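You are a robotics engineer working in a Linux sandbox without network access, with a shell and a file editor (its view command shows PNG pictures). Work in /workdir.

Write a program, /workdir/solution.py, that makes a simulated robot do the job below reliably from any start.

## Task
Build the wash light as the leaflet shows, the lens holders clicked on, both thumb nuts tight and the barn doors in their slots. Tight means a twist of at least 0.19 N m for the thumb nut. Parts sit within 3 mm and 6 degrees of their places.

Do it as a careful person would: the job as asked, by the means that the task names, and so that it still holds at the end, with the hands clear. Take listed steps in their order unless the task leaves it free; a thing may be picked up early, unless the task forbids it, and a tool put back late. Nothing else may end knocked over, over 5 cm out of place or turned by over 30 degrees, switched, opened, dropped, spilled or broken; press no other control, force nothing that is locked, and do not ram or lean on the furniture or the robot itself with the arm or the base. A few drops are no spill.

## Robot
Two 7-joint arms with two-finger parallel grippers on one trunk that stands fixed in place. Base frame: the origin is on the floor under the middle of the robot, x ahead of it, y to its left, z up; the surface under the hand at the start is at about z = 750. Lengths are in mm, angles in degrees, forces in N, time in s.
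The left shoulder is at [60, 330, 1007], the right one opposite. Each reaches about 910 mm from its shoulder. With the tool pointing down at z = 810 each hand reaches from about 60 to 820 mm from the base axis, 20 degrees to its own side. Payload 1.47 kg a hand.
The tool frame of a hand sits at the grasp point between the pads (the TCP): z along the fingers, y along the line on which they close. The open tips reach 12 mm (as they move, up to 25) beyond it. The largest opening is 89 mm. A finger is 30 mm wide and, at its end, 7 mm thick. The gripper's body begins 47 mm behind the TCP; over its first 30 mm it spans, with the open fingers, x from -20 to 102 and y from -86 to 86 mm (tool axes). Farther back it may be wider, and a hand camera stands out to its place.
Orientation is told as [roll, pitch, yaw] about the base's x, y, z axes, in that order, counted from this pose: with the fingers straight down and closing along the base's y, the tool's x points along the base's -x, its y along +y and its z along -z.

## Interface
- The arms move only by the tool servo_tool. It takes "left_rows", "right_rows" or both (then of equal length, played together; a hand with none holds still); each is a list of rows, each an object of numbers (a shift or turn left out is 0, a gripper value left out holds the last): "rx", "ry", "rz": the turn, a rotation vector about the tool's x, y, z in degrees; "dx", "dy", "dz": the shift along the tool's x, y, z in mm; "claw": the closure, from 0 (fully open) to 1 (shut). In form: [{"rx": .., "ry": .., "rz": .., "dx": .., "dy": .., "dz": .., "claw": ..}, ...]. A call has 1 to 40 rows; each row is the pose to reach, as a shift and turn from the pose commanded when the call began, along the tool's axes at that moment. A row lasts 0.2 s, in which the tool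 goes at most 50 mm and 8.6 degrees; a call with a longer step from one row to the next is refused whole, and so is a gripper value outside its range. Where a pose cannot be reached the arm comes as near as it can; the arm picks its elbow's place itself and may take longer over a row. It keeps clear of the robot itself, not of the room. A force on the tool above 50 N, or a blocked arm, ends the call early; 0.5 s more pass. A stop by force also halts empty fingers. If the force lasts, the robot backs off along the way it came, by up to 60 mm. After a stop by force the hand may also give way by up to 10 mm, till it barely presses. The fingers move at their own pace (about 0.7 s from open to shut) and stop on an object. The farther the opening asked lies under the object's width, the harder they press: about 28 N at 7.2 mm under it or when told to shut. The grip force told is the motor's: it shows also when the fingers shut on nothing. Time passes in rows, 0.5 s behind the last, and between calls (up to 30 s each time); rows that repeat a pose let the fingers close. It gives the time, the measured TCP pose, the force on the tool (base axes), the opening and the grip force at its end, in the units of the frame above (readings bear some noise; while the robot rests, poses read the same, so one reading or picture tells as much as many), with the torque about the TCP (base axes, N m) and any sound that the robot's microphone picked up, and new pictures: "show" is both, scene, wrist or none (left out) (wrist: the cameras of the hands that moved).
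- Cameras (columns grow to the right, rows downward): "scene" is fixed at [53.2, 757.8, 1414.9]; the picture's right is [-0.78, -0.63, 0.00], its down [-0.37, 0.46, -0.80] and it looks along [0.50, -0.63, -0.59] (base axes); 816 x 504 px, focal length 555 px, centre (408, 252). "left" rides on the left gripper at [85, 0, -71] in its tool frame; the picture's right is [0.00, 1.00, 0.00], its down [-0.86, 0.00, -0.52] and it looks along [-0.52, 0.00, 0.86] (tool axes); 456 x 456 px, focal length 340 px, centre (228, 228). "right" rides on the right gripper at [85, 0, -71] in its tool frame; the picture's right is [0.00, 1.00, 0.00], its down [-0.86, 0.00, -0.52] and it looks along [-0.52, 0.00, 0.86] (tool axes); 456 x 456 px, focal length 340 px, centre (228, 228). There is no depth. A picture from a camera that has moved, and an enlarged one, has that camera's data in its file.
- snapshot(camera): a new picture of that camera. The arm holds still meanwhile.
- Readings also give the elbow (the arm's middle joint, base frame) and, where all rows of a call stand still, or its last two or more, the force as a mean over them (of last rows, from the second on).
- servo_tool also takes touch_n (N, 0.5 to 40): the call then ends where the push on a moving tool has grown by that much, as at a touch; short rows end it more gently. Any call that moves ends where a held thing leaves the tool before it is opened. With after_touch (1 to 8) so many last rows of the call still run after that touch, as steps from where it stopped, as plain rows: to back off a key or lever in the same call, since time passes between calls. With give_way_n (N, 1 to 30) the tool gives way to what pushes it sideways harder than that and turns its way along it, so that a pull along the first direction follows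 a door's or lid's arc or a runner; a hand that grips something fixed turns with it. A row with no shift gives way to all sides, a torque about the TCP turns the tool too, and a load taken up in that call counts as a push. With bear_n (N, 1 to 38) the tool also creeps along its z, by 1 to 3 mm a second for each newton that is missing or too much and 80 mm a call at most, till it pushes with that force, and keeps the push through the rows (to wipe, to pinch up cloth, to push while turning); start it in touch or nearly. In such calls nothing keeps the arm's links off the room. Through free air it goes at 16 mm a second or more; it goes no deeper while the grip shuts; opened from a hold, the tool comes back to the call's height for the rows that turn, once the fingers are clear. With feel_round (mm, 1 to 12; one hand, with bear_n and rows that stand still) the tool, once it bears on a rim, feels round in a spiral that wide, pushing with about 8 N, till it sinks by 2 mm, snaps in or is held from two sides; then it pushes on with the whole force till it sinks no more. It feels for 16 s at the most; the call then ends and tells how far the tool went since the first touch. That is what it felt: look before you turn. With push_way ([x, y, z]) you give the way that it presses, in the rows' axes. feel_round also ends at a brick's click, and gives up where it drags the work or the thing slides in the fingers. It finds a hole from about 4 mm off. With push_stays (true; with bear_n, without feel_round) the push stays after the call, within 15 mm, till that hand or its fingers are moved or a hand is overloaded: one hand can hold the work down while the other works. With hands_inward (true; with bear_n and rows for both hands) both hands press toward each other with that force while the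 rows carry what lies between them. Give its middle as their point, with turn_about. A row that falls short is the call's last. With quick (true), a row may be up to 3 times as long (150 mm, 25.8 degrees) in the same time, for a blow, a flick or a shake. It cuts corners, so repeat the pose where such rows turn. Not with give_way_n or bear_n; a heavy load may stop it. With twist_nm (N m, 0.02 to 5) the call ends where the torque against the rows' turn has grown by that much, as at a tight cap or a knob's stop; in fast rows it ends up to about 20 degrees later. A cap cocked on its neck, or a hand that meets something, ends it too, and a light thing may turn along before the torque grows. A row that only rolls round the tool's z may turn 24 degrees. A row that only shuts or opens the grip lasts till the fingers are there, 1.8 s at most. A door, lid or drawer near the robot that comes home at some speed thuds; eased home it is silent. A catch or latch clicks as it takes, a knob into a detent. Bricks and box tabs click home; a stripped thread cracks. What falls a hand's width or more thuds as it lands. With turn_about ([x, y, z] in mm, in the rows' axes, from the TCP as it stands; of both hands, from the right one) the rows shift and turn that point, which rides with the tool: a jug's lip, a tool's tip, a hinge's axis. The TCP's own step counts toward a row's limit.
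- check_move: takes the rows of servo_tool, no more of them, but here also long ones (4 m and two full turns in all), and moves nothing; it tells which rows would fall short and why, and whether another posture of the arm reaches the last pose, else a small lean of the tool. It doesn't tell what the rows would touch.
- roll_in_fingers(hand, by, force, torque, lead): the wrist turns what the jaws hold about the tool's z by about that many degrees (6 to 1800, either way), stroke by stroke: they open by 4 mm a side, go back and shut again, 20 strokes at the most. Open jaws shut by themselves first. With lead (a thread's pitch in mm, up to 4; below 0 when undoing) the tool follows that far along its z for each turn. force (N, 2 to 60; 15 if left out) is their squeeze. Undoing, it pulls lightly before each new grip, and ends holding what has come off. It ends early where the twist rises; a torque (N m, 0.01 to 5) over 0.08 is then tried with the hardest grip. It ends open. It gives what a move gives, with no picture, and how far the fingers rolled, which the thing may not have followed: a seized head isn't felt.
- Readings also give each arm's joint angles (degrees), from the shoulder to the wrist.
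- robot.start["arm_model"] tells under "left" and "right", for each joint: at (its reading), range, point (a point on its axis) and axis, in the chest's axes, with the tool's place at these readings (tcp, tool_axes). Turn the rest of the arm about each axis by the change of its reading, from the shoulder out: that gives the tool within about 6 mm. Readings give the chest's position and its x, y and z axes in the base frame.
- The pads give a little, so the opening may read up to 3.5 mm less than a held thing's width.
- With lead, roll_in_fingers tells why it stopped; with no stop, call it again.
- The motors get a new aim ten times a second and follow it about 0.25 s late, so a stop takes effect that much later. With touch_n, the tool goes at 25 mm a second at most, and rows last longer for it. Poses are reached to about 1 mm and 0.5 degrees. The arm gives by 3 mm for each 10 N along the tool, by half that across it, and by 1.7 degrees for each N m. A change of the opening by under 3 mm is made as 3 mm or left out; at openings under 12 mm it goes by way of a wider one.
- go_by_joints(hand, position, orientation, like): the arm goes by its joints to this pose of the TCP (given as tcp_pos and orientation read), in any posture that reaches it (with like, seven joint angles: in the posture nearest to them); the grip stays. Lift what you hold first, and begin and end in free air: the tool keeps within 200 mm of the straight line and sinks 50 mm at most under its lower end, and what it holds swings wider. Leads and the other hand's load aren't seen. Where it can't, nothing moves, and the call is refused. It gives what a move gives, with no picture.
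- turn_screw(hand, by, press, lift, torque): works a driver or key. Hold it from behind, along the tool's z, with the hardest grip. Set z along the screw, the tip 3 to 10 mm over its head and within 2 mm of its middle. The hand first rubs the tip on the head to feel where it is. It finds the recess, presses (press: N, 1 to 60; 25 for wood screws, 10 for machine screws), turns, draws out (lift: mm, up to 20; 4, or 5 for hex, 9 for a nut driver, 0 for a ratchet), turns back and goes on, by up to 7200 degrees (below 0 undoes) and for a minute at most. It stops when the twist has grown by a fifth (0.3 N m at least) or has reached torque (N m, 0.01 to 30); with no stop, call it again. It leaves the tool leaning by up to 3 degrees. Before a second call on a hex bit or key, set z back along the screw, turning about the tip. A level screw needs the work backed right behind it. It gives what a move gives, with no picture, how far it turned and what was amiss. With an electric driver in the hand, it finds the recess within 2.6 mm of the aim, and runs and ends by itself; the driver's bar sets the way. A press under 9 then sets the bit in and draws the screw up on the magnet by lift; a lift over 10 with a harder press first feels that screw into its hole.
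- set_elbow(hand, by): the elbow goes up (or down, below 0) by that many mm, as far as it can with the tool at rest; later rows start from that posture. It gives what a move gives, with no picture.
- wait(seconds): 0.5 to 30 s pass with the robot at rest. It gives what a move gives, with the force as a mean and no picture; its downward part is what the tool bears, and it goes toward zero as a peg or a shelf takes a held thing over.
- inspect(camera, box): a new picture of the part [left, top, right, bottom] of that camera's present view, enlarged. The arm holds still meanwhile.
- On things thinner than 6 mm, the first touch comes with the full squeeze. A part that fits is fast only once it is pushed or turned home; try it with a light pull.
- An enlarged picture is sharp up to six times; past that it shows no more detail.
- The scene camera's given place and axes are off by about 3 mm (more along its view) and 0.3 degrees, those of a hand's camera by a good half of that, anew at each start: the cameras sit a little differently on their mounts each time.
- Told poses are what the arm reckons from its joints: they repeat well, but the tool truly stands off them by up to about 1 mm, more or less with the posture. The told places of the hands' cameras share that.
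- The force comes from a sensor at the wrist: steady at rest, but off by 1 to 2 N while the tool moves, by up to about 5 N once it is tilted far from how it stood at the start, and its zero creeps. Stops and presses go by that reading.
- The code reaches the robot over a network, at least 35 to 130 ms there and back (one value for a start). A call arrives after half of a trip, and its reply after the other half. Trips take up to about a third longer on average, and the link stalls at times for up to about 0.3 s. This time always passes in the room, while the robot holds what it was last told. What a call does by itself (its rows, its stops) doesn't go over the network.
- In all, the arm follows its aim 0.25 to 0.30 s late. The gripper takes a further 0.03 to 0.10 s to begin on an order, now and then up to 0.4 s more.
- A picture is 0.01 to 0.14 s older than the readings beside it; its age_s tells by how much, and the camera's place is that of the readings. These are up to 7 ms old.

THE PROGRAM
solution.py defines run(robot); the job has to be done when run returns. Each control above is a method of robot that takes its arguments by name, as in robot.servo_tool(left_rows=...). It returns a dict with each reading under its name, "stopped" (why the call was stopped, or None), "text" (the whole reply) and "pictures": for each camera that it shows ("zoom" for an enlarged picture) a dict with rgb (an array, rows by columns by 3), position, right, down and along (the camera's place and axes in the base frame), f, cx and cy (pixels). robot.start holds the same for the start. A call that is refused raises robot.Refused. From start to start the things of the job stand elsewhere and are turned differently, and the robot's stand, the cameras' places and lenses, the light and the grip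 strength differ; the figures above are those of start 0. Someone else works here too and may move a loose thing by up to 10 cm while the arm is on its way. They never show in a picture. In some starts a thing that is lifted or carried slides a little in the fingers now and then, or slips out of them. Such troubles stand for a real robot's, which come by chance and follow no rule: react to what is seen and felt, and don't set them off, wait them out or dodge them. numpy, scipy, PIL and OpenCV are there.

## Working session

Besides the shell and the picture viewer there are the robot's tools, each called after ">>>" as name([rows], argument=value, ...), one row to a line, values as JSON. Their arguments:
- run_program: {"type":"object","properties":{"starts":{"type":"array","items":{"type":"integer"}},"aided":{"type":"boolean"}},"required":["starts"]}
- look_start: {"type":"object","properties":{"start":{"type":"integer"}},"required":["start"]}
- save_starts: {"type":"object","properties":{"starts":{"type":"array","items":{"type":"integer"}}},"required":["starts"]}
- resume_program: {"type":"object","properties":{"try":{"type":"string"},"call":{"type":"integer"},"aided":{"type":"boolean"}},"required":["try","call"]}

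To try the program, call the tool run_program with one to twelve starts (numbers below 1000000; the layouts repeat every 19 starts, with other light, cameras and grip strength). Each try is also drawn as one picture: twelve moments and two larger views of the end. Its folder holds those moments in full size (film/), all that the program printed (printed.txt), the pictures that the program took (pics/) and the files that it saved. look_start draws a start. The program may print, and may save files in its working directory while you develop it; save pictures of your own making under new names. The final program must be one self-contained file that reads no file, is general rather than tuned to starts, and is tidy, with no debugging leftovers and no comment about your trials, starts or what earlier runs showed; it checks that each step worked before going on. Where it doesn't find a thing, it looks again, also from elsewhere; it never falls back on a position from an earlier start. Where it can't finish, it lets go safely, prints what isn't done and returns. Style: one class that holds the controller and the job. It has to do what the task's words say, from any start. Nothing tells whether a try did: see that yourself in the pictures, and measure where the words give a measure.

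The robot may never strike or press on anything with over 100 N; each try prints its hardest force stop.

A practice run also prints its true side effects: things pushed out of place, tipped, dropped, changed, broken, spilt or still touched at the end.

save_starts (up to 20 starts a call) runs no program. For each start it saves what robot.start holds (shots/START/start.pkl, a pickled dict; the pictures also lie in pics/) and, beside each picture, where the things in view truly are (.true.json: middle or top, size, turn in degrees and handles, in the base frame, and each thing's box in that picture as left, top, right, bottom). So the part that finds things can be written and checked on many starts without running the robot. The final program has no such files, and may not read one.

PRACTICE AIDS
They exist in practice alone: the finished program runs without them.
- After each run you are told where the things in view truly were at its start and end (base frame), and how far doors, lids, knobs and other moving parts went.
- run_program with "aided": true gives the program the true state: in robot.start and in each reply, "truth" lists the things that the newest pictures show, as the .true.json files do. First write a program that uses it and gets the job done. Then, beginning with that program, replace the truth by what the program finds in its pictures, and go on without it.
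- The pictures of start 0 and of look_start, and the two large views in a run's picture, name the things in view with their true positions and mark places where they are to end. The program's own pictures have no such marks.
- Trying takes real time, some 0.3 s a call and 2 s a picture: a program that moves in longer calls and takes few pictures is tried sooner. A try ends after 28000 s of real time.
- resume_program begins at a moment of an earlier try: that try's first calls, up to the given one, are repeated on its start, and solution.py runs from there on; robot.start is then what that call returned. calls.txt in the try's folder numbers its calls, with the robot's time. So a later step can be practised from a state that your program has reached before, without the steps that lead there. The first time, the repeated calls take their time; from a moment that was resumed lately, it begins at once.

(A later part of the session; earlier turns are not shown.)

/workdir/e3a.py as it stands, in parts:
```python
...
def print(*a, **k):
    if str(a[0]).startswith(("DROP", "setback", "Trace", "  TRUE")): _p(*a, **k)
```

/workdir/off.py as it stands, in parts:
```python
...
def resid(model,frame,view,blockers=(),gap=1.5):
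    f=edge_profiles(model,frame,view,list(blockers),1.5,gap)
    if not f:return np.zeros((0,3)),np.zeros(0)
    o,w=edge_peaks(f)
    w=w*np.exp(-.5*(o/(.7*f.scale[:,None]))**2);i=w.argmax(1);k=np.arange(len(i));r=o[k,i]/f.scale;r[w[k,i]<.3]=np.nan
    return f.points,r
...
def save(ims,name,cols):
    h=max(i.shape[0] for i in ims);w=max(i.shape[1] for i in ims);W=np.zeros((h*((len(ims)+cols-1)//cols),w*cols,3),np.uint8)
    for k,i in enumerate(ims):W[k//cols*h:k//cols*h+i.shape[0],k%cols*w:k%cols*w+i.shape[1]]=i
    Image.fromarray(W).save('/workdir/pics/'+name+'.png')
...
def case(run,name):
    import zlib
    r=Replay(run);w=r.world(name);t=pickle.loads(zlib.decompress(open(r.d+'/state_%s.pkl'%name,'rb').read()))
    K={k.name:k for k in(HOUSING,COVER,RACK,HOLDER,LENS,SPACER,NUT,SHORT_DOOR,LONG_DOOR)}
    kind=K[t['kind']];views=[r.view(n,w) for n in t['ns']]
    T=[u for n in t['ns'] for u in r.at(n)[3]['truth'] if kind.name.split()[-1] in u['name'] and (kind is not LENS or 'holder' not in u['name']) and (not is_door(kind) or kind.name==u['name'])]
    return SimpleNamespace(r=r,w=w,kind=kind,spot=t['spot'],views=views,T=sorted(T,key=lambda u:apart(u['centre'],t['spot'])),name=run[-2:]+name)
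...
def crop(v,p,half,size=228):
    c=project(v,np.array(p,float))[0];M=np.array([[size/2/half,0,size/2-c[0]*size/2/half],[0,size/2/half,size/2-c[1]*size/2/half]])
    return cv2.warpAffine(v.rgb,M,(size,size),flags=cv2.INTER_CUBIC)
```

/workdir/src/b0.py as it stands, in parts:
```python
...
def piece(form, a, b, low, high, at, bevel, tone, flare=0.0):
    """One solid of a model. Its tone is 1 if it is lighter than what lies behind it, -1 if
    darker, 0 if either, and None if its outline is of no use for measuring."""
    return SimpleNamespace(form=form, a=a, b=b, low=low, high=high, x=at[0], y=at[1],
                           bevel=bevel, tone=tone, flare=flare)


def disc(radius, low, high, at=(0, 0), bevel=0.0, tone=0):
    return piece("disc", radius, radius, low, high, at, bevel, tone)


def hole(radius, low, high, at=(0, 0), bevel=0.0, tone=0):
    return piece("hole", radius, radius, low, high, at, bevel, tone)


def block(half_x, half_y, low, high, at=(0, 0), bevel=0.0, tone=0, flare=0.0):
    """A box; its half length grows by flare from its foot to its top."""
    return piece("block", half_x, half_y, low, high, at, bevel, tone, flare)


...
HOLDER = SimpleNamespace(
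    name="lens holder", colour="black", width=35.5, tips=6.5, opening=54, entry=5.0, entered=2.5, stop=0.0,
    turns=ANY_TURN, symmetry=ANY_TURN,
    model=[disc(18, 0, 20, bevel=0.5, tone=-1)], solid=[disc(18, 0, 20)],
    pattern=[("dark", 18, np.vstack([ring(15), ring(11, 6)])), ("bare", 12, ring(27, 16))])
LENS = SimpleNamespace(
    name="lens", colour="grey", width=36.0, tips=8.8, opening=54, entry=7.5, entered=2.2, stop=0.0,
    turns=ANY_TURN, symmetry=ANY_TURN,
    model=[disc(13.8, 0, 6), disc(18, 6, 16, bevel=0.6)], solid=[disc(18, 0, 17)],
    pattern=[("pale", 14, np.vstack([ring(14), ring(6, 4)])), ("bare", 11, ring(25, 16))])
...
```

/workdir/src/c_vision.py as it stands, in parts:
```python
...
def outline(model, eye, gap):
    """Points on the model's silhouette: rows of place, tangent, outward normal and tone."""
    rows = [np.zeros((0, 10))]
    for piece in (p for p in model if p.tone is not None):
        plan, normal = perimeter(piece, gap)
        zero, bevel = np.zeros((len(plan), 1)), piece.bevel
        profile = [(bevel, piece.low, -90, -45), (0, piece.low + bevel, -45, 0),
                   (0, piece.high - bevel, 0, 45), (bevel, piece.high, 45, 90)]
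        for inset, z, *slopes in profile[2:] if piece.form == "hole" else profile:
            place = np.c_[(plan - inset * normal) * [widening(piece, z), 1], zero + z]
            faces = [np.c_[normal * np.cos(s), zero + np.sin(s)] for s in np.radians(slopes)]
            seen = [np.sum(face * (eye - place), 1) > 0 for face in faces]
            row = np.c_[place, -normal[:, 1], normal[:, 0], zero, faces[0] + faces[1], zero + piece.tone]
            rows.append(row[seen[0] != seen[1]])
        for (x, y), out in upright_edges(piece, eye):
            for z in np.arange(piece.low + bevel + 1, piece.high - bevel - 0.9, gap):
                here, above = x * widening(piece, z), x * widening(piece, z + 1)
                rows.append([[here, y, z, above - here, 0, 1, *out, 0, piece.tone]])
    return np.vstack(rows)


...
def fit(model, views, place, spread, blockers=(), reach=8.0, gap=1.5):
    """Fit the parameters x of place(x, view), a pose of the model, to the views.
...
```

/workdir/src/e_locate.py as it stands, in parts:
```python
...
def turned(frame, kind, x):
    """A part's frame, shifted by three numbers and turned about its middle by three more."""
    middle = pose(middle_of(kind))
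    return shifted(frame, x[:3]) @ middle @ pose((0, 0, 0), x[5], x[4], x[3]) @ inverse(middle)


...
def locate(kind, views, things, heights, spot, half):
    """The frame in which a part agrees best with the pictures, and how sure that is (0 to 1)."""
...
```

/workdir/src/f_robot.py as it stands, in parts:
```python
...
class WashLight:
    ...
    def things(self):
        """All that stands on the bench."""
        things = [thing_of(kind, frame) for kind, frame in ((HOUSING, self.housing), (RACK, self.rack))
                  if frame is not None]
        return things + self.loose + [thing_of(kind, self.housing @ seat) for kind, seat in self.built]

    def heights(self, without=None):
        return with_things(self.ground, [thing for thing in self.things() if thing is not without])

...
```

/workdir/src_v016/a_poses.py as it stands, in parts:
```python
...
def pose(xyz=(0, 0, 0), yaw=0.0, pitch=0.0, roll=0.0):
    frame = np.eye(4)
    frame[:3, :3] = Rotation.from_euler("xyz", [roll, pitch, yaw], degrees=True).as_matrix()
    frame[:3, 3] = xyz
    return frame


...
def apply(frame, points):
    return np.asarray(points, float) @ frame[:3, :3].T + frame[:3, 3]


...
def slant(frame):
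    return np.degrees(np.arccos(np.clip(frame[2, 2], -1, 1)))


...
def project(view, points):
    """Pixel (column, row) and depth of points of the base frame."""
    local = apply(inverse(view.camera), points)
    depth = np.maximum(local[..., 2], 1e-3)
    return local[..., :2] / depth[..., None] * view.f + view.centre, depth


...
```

View /workdir/pics/h3.png

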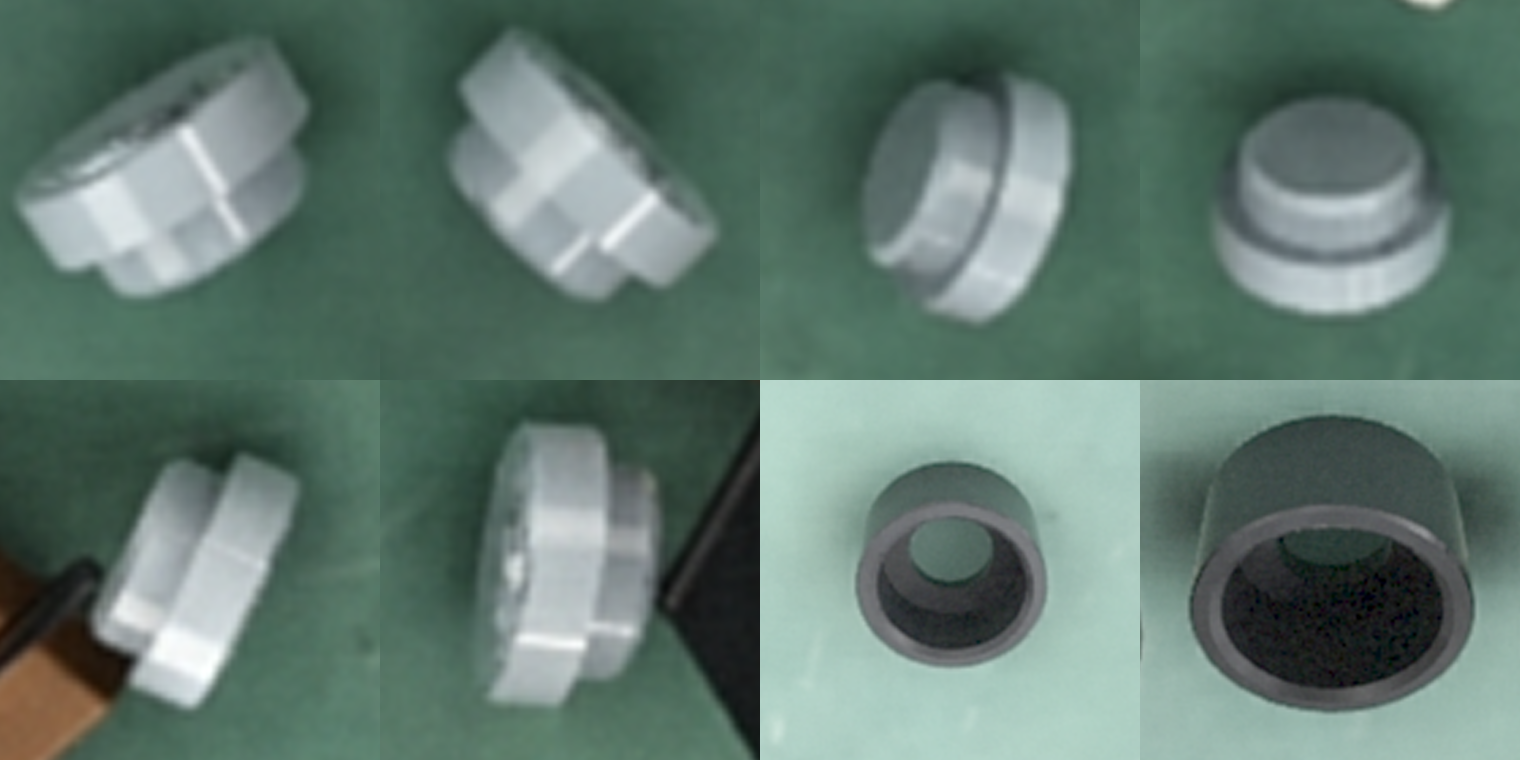

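```bash
cd /workdir && python3 - <<'E'
def sub(f,a,b):
    s=open(f).read(); assert s.count(a)==1,(f,a,s.count(a)); open(f,'w').write(s.replace(a,b))
sub('src/c_vision.py','profile[2:] if piece.form == "hole" else profile:','profile[2:] if piece.form == "hole" and piece.low else profile:')
E
cat > t15.py <<'E'
from off import *
import io,contextlib
def q(kind,model,c,f):
    g=fit(model,c.views,lambda x,_:turned(f,kind,x),(1,1,1,2,2,2),[(t.kind.solid[:1],t.frame) for t in c.w.things()],reach=4)
    r=np.concatenate([resid(model,g.frame,v)[1] for v in c.views]);return np.mean(np.exp(-.5*(np.nan_to_num(r,nan=9)/.3)**2)),apply(g.frame,(0,0,8))[2]
C=[case('019_start'+a[:2],a[2:]) for a in ('31d4','25d0','25d4','21d4','21d0')]
with contextlib.redirect_stdout(io.StringIO()):
    F=[locate(c.kind,c.views,c.w.things(),c.w.heights(),np.array(c.T[0]['centre']),30)[0] for c in C]
for rb,hb,bb,ht,bt in ((13.8,6,0,16,.6),(14,7,1,16,.6),(14,8,1,16,.6),(14,7,1.5,16,.3),(13.8,7,.8,16,.3),(13.8,7,.8,15.5,.3),(13.8,7,.8,15,.3),(13.8,7.5,.8,16,.5)):
    m=[disc(rb,0,hb+bb,bevel=bb),disc(18,hb,ht,bevel=bt)]
    print(rb,hb,bb,ht,bt,np.array([q(LENS,m,c,f) for c,f in zip(C,F)]).T.round(2).tolist())
C=[case('019_start'+a[:2],a[2:]) for a in ('25d2','28d2','31d2')]
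F=[pose(np.array(c.T[0]['centre'])-[0,0,10]) for c in C]
for rh,hh,ri in ((9,1,14.3),(9,2,14.3),(9,3,14.3),(8.5,2,14.3),(9.5,2,14.3),(9,2,14),(9,2,14.6),(8.5,3,14.3),(8.5,4,14.3)):
    m=[disc(18,0,20,bevel=.5,tone=-1),hole(ri,hh+1,20,bevel=.8),hole(rh,0,hh,tone=1)]
    print(rh,hh,ri,np.array([q(HOLDER,m,c,f) for c,f in zip(C,F)]).T.round(2).tolist(),np.round([q(HOLDER,m,c,turned(f,HOLDER,[0,0,0,180,0,0]))[0] for c,f in zip(C,F)],2))
E
python3 t15.py
```

```text
13.8 6 0 16 0.6 [[0.53, 0.59, 0.72, 0.69, 0.47], [767.77, 768.16, 815.17, 758.98, 751.97]]
14 7 1 16 0.6 [[0.53, 0.65, 0.66, 0.61, 0.5], [767.87, 768.64, 814.74, 758.67, 751.83]]
14 8 1 16 0.6 [[0.45, 0.52, 0.51, 0.43, 0.29], [767.99, 768.78, 814.31, 758.32, 754.59]]
14 7 1.5 16 0.3 [[0.51, 0.63, 0.75, 0.7, 0.49], [767.75, 768.62, 814.71, 758.6, 751.61]]
13.8 7 0.8 16 0.3 [[0.54, 0.67, 0.72, 0.67, 0.49], [767.73, 768.55, 814.69, 758.55, 751.63]]
13.8 7 0.8 15.5 0.3 [[0.45, 0.59, 0.68, 0.62, 0.49], [767.87, 768.77, 814.97, 758.91, 752.02]]
13.8 7 0.8 15 0.3 [[0.47, 0.5, 0.6, 0.55, 0.49], [768.57, 768.85, 815.23, 759.28, 752.43]]
13.8 7.5 0.8 16 0.5 [[0.5, 0.6, 0.62, 0.55, 0.51], [767.91, 768.78, 814.51, 758.46, 751.7]]
9 1 14.3 [[0.47, 0.39, 0.53], [758.0, 757.06, 757.5]] [0.38 0.26 0.43]
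9 2 14.3 [[0.46, 0.39, 0.53], [758.0, 757.06, 757.49]] [0.4  0.27 0.46]
9 3 14.3 [[0.46, 0.39, 0.52], [757.99, 757.06, 757.49]] [0.39 0.27 0.46]
8.5 2 14.3 [[0.46, 0.39, 0.53], [758.0, 757.05, 757.5]] [0.4  0.27 0.47]
9.5 2 14.3 [[0.46, 0.39, 0.53], [758.0, 757.06, 757.5]] [0.39 0.26 0.45]
9 2 14 [[0.4, 0.36, 0.48], [757.89, 756.81, 757.44]] [0.4  0.26 0.46]
9 2 14.6 [[0.53, 0.41, 0.59], [758.2, 757.38, 757.65]] [0.39 0.27 0.46]
8.5 3 14.3 [[0.47, 0.39, 0.52], [757.99, 757.06, 757.48]] [0.4  0.27 0.47]
8.5 4 14.3 [[0.46, 0.39, 0.52], [757.98, 757.05, 757.48]] [0.4  0.27 0.47]
```

```bash
cd /workdir && cat > t14.py <<'E'
from off import *
import io,contextlib
ims=[]
for a,k in (('26d3',1),('26d4',2),('23d2',0),('29d3',1)):
    c=case('018_start'+a[:2],a[2:]);m=np.array(c.T[0]['centre'])
    f=locate(c.kind,c.views,c.w.things(),c.w.heights(),m,30)[0]
    for v in (c.views[k],c.views[k+2]):
        half=100;im=crop(v,m,half,760);im=(255*(im/255)**.6).astype(np.uint8);cc=project(v,m)[0];P,r=resid(c.kind.model,f,v,gap=3)
        for p in project(v,apply(f,P))[0]:cv2.circle(im,tuple(int(x) for x in (p-cc-.5)*380/half+380),1,(255,0,0),-1)
        ims.append(im)
save([ims[i] for i in (0,2,5,6)],'h3',2)
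E
python3 t14.py
```

```text
  locate 1.42 [(0.77, 932), (0.24, 342)]
  locate 1.5 [(0.7, 778), (0.33, 379)]
  locate 1.55 [(0.77, 850), (0.34, 383)]
  locate 1.59 [(0.62, 949), (0.28, 309)]
```

View /workdir/pics/h3.png

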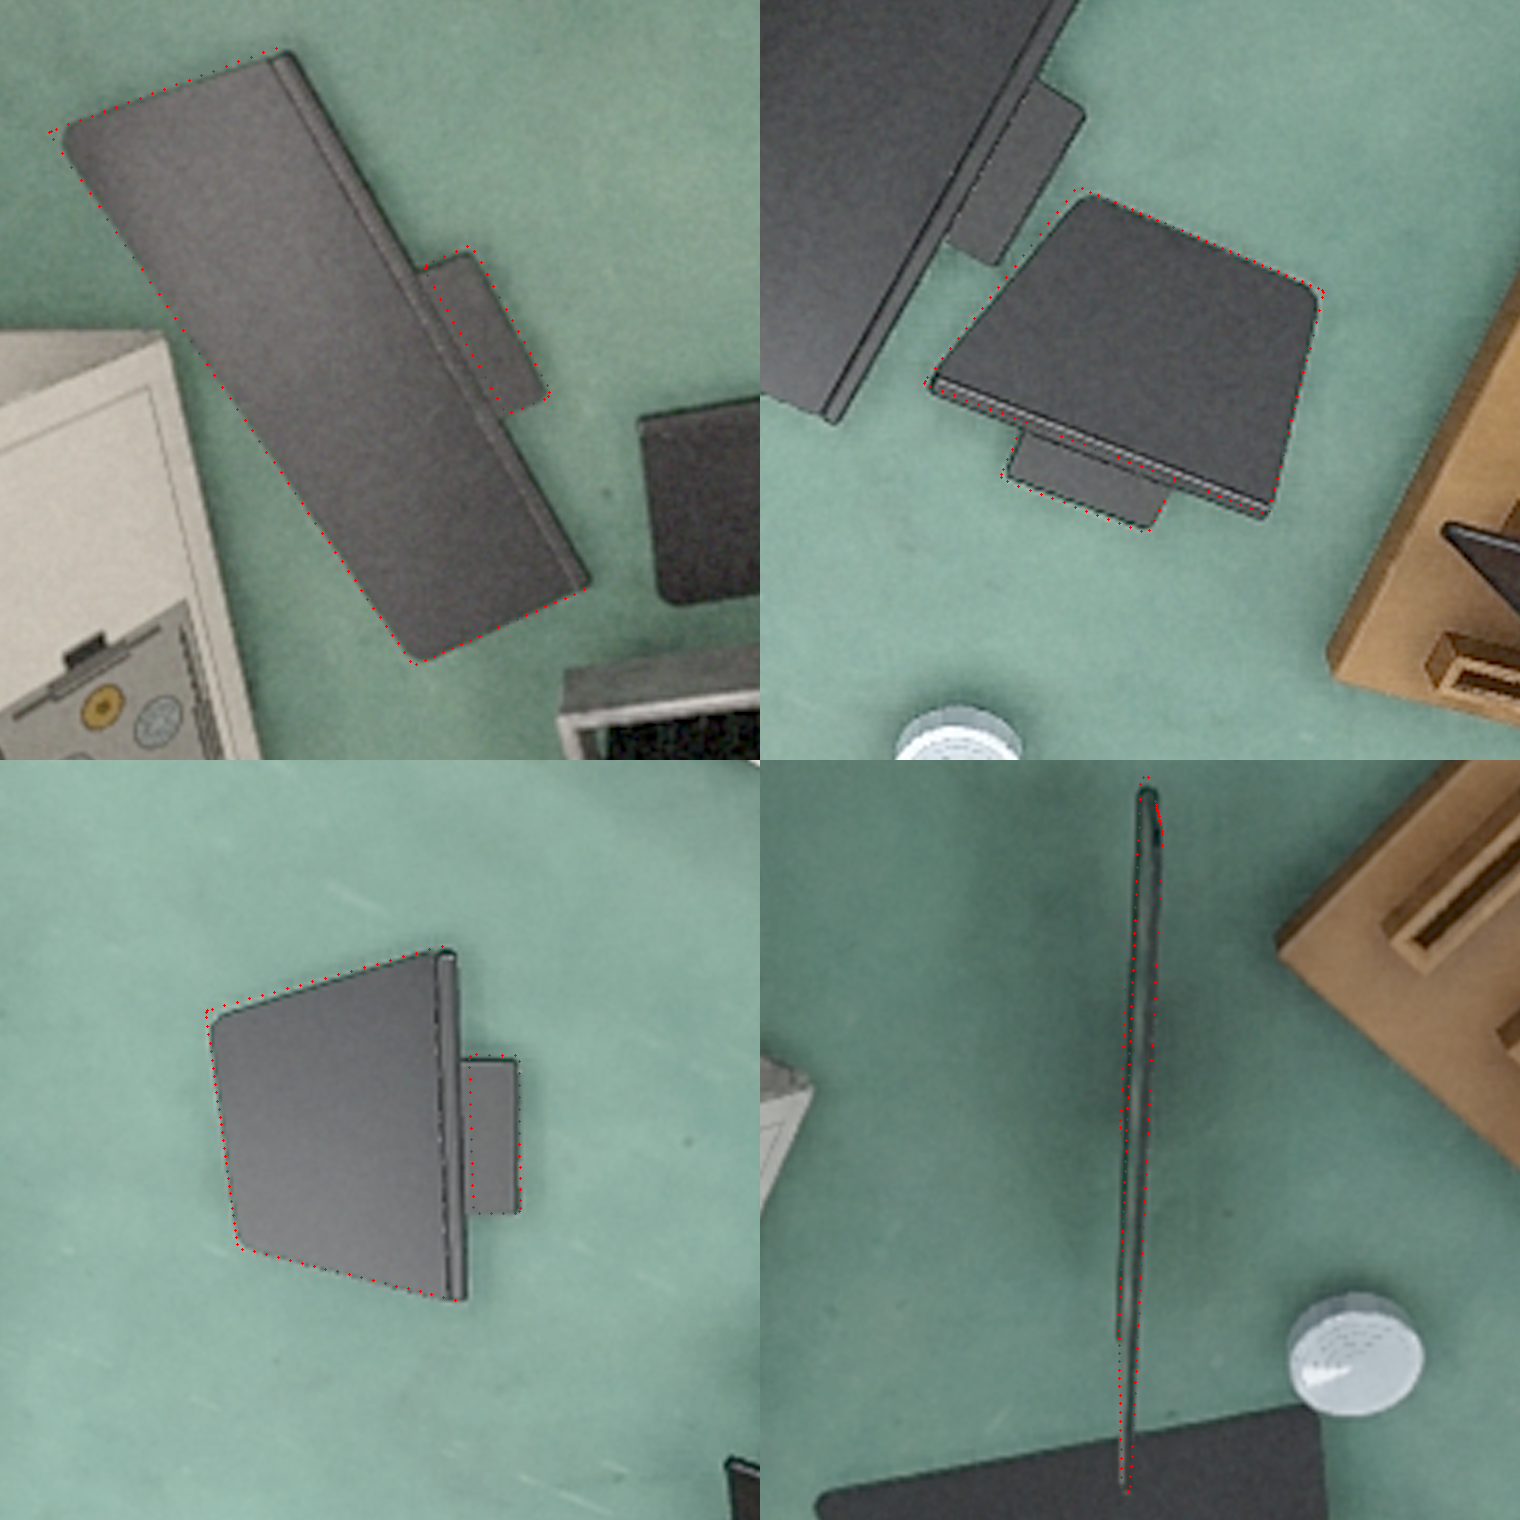

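```bash
cd /workdir && cat > t15.py <<'E'
from off import *
import io,contextlib
def q(kind,model,c,f):
    g=fit(model,c.views,lambda x,_:turned(f,kind,x),(1,1,1,1,1,1),[],reach=4,gap=3)
    r=np.concatenate([resid(model,g.frame,v,gap=3)[1] for v in c.views]);return np.mean(np.exp(-.5*(np.nan_to_num(r,nan=9)/.4)**2)),g
for names,p in ((('26d3','29d2','29d3'),dict(t=14,b=19,hf=73.5,ht=78,top=72,hb=74,tab=20,bev=1.)),(('26d4','23d2','29d5'),dict(t=14,b=19,hf=45,ht=30,top=72,hb=46,tab=20,bev=1.))):
    C=[case('018_start'+a[:2],a[2:]) for a in names]
    with contextlib.redirect_stdout(io.StringIO()):
        F=[locate(c.kind,c.views,c.w.things(),c.w.heights(),np.array(c.T[0]['centre']),30)[0] for c in C]
    def mod(p):return [block(p['hf'],1,p['b']-1,p['top'],tone=-1,flare=p['ht']-p['hf']),block(p['hb'],2.5,p['t'],p['b'],bevel=p['bev'],tone=-1),block(p['tab'],2,0,p['t']+2,tone=-1)]
    def sc(p):return np.mean([q(c.kind,mod(p),c,f)[0] for c,f in zip(C,F)])
    F=[q(c.kind,mod(p),c,f)[1].frame for c,f in zip(C,F)]
    best=sc(p)
    for st in (.7,.35):
        for k in ('t','top','hf','ht','hb','tab','b'):
            for sg in (1,-1):
                while True:
                    n=dict(p);n[k]+=sg*st;s=sc(n)
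                    if s>best+.001:best,p=s,n
                    else:break
    print({k:round(v,1) for k,v in p.items()},round(best,2))
    for c,f in zip(C,F):
        g=q(c.kind,mod(p),c,f)[1];print(g.support,c.T[0]['centre']-apply(g.frame,(0,0,36)),slant(g.frame),c.T[0]['tilt'])
E
time python3 t15.py
```

```text
{'t': 13.0, 'b': 19, 'hf': 73.9, 'ht': 79.4, 'top': 71.3, 'hb': 73.7, 'tab': 20, 'bev': 1.0} 0.57
0.830945558739255 [-0.46 -0.21 -0.22] 92.01504582459077 92
0.6731481481481482 [ 0.03 -0.19  0.7 ] 104.83878524403707 104
0.6657115568290354 [-0.53 -0.36 -0.99] 0.08891325058048379 0
{'t': 13.0, 'b': 19, 'hf': 45.7, 'ht': 30, 'top': 71.3, 'hb': 45.3, 'tab': 20, 'bev': 1.0} 0.6
0.8372670807453416 [-0.2 -0.5 -0.7] 91.9006263554714 92
0.8186335403726708 [ 0.45 -1.94 -0.5 ] 91.96157408375451 92
0.7979924717691342 [0.1  0.26 0.77] 66.99633570985738 67
real	0m36.848s
user	1m4.984s
sys	0m1.628s
```

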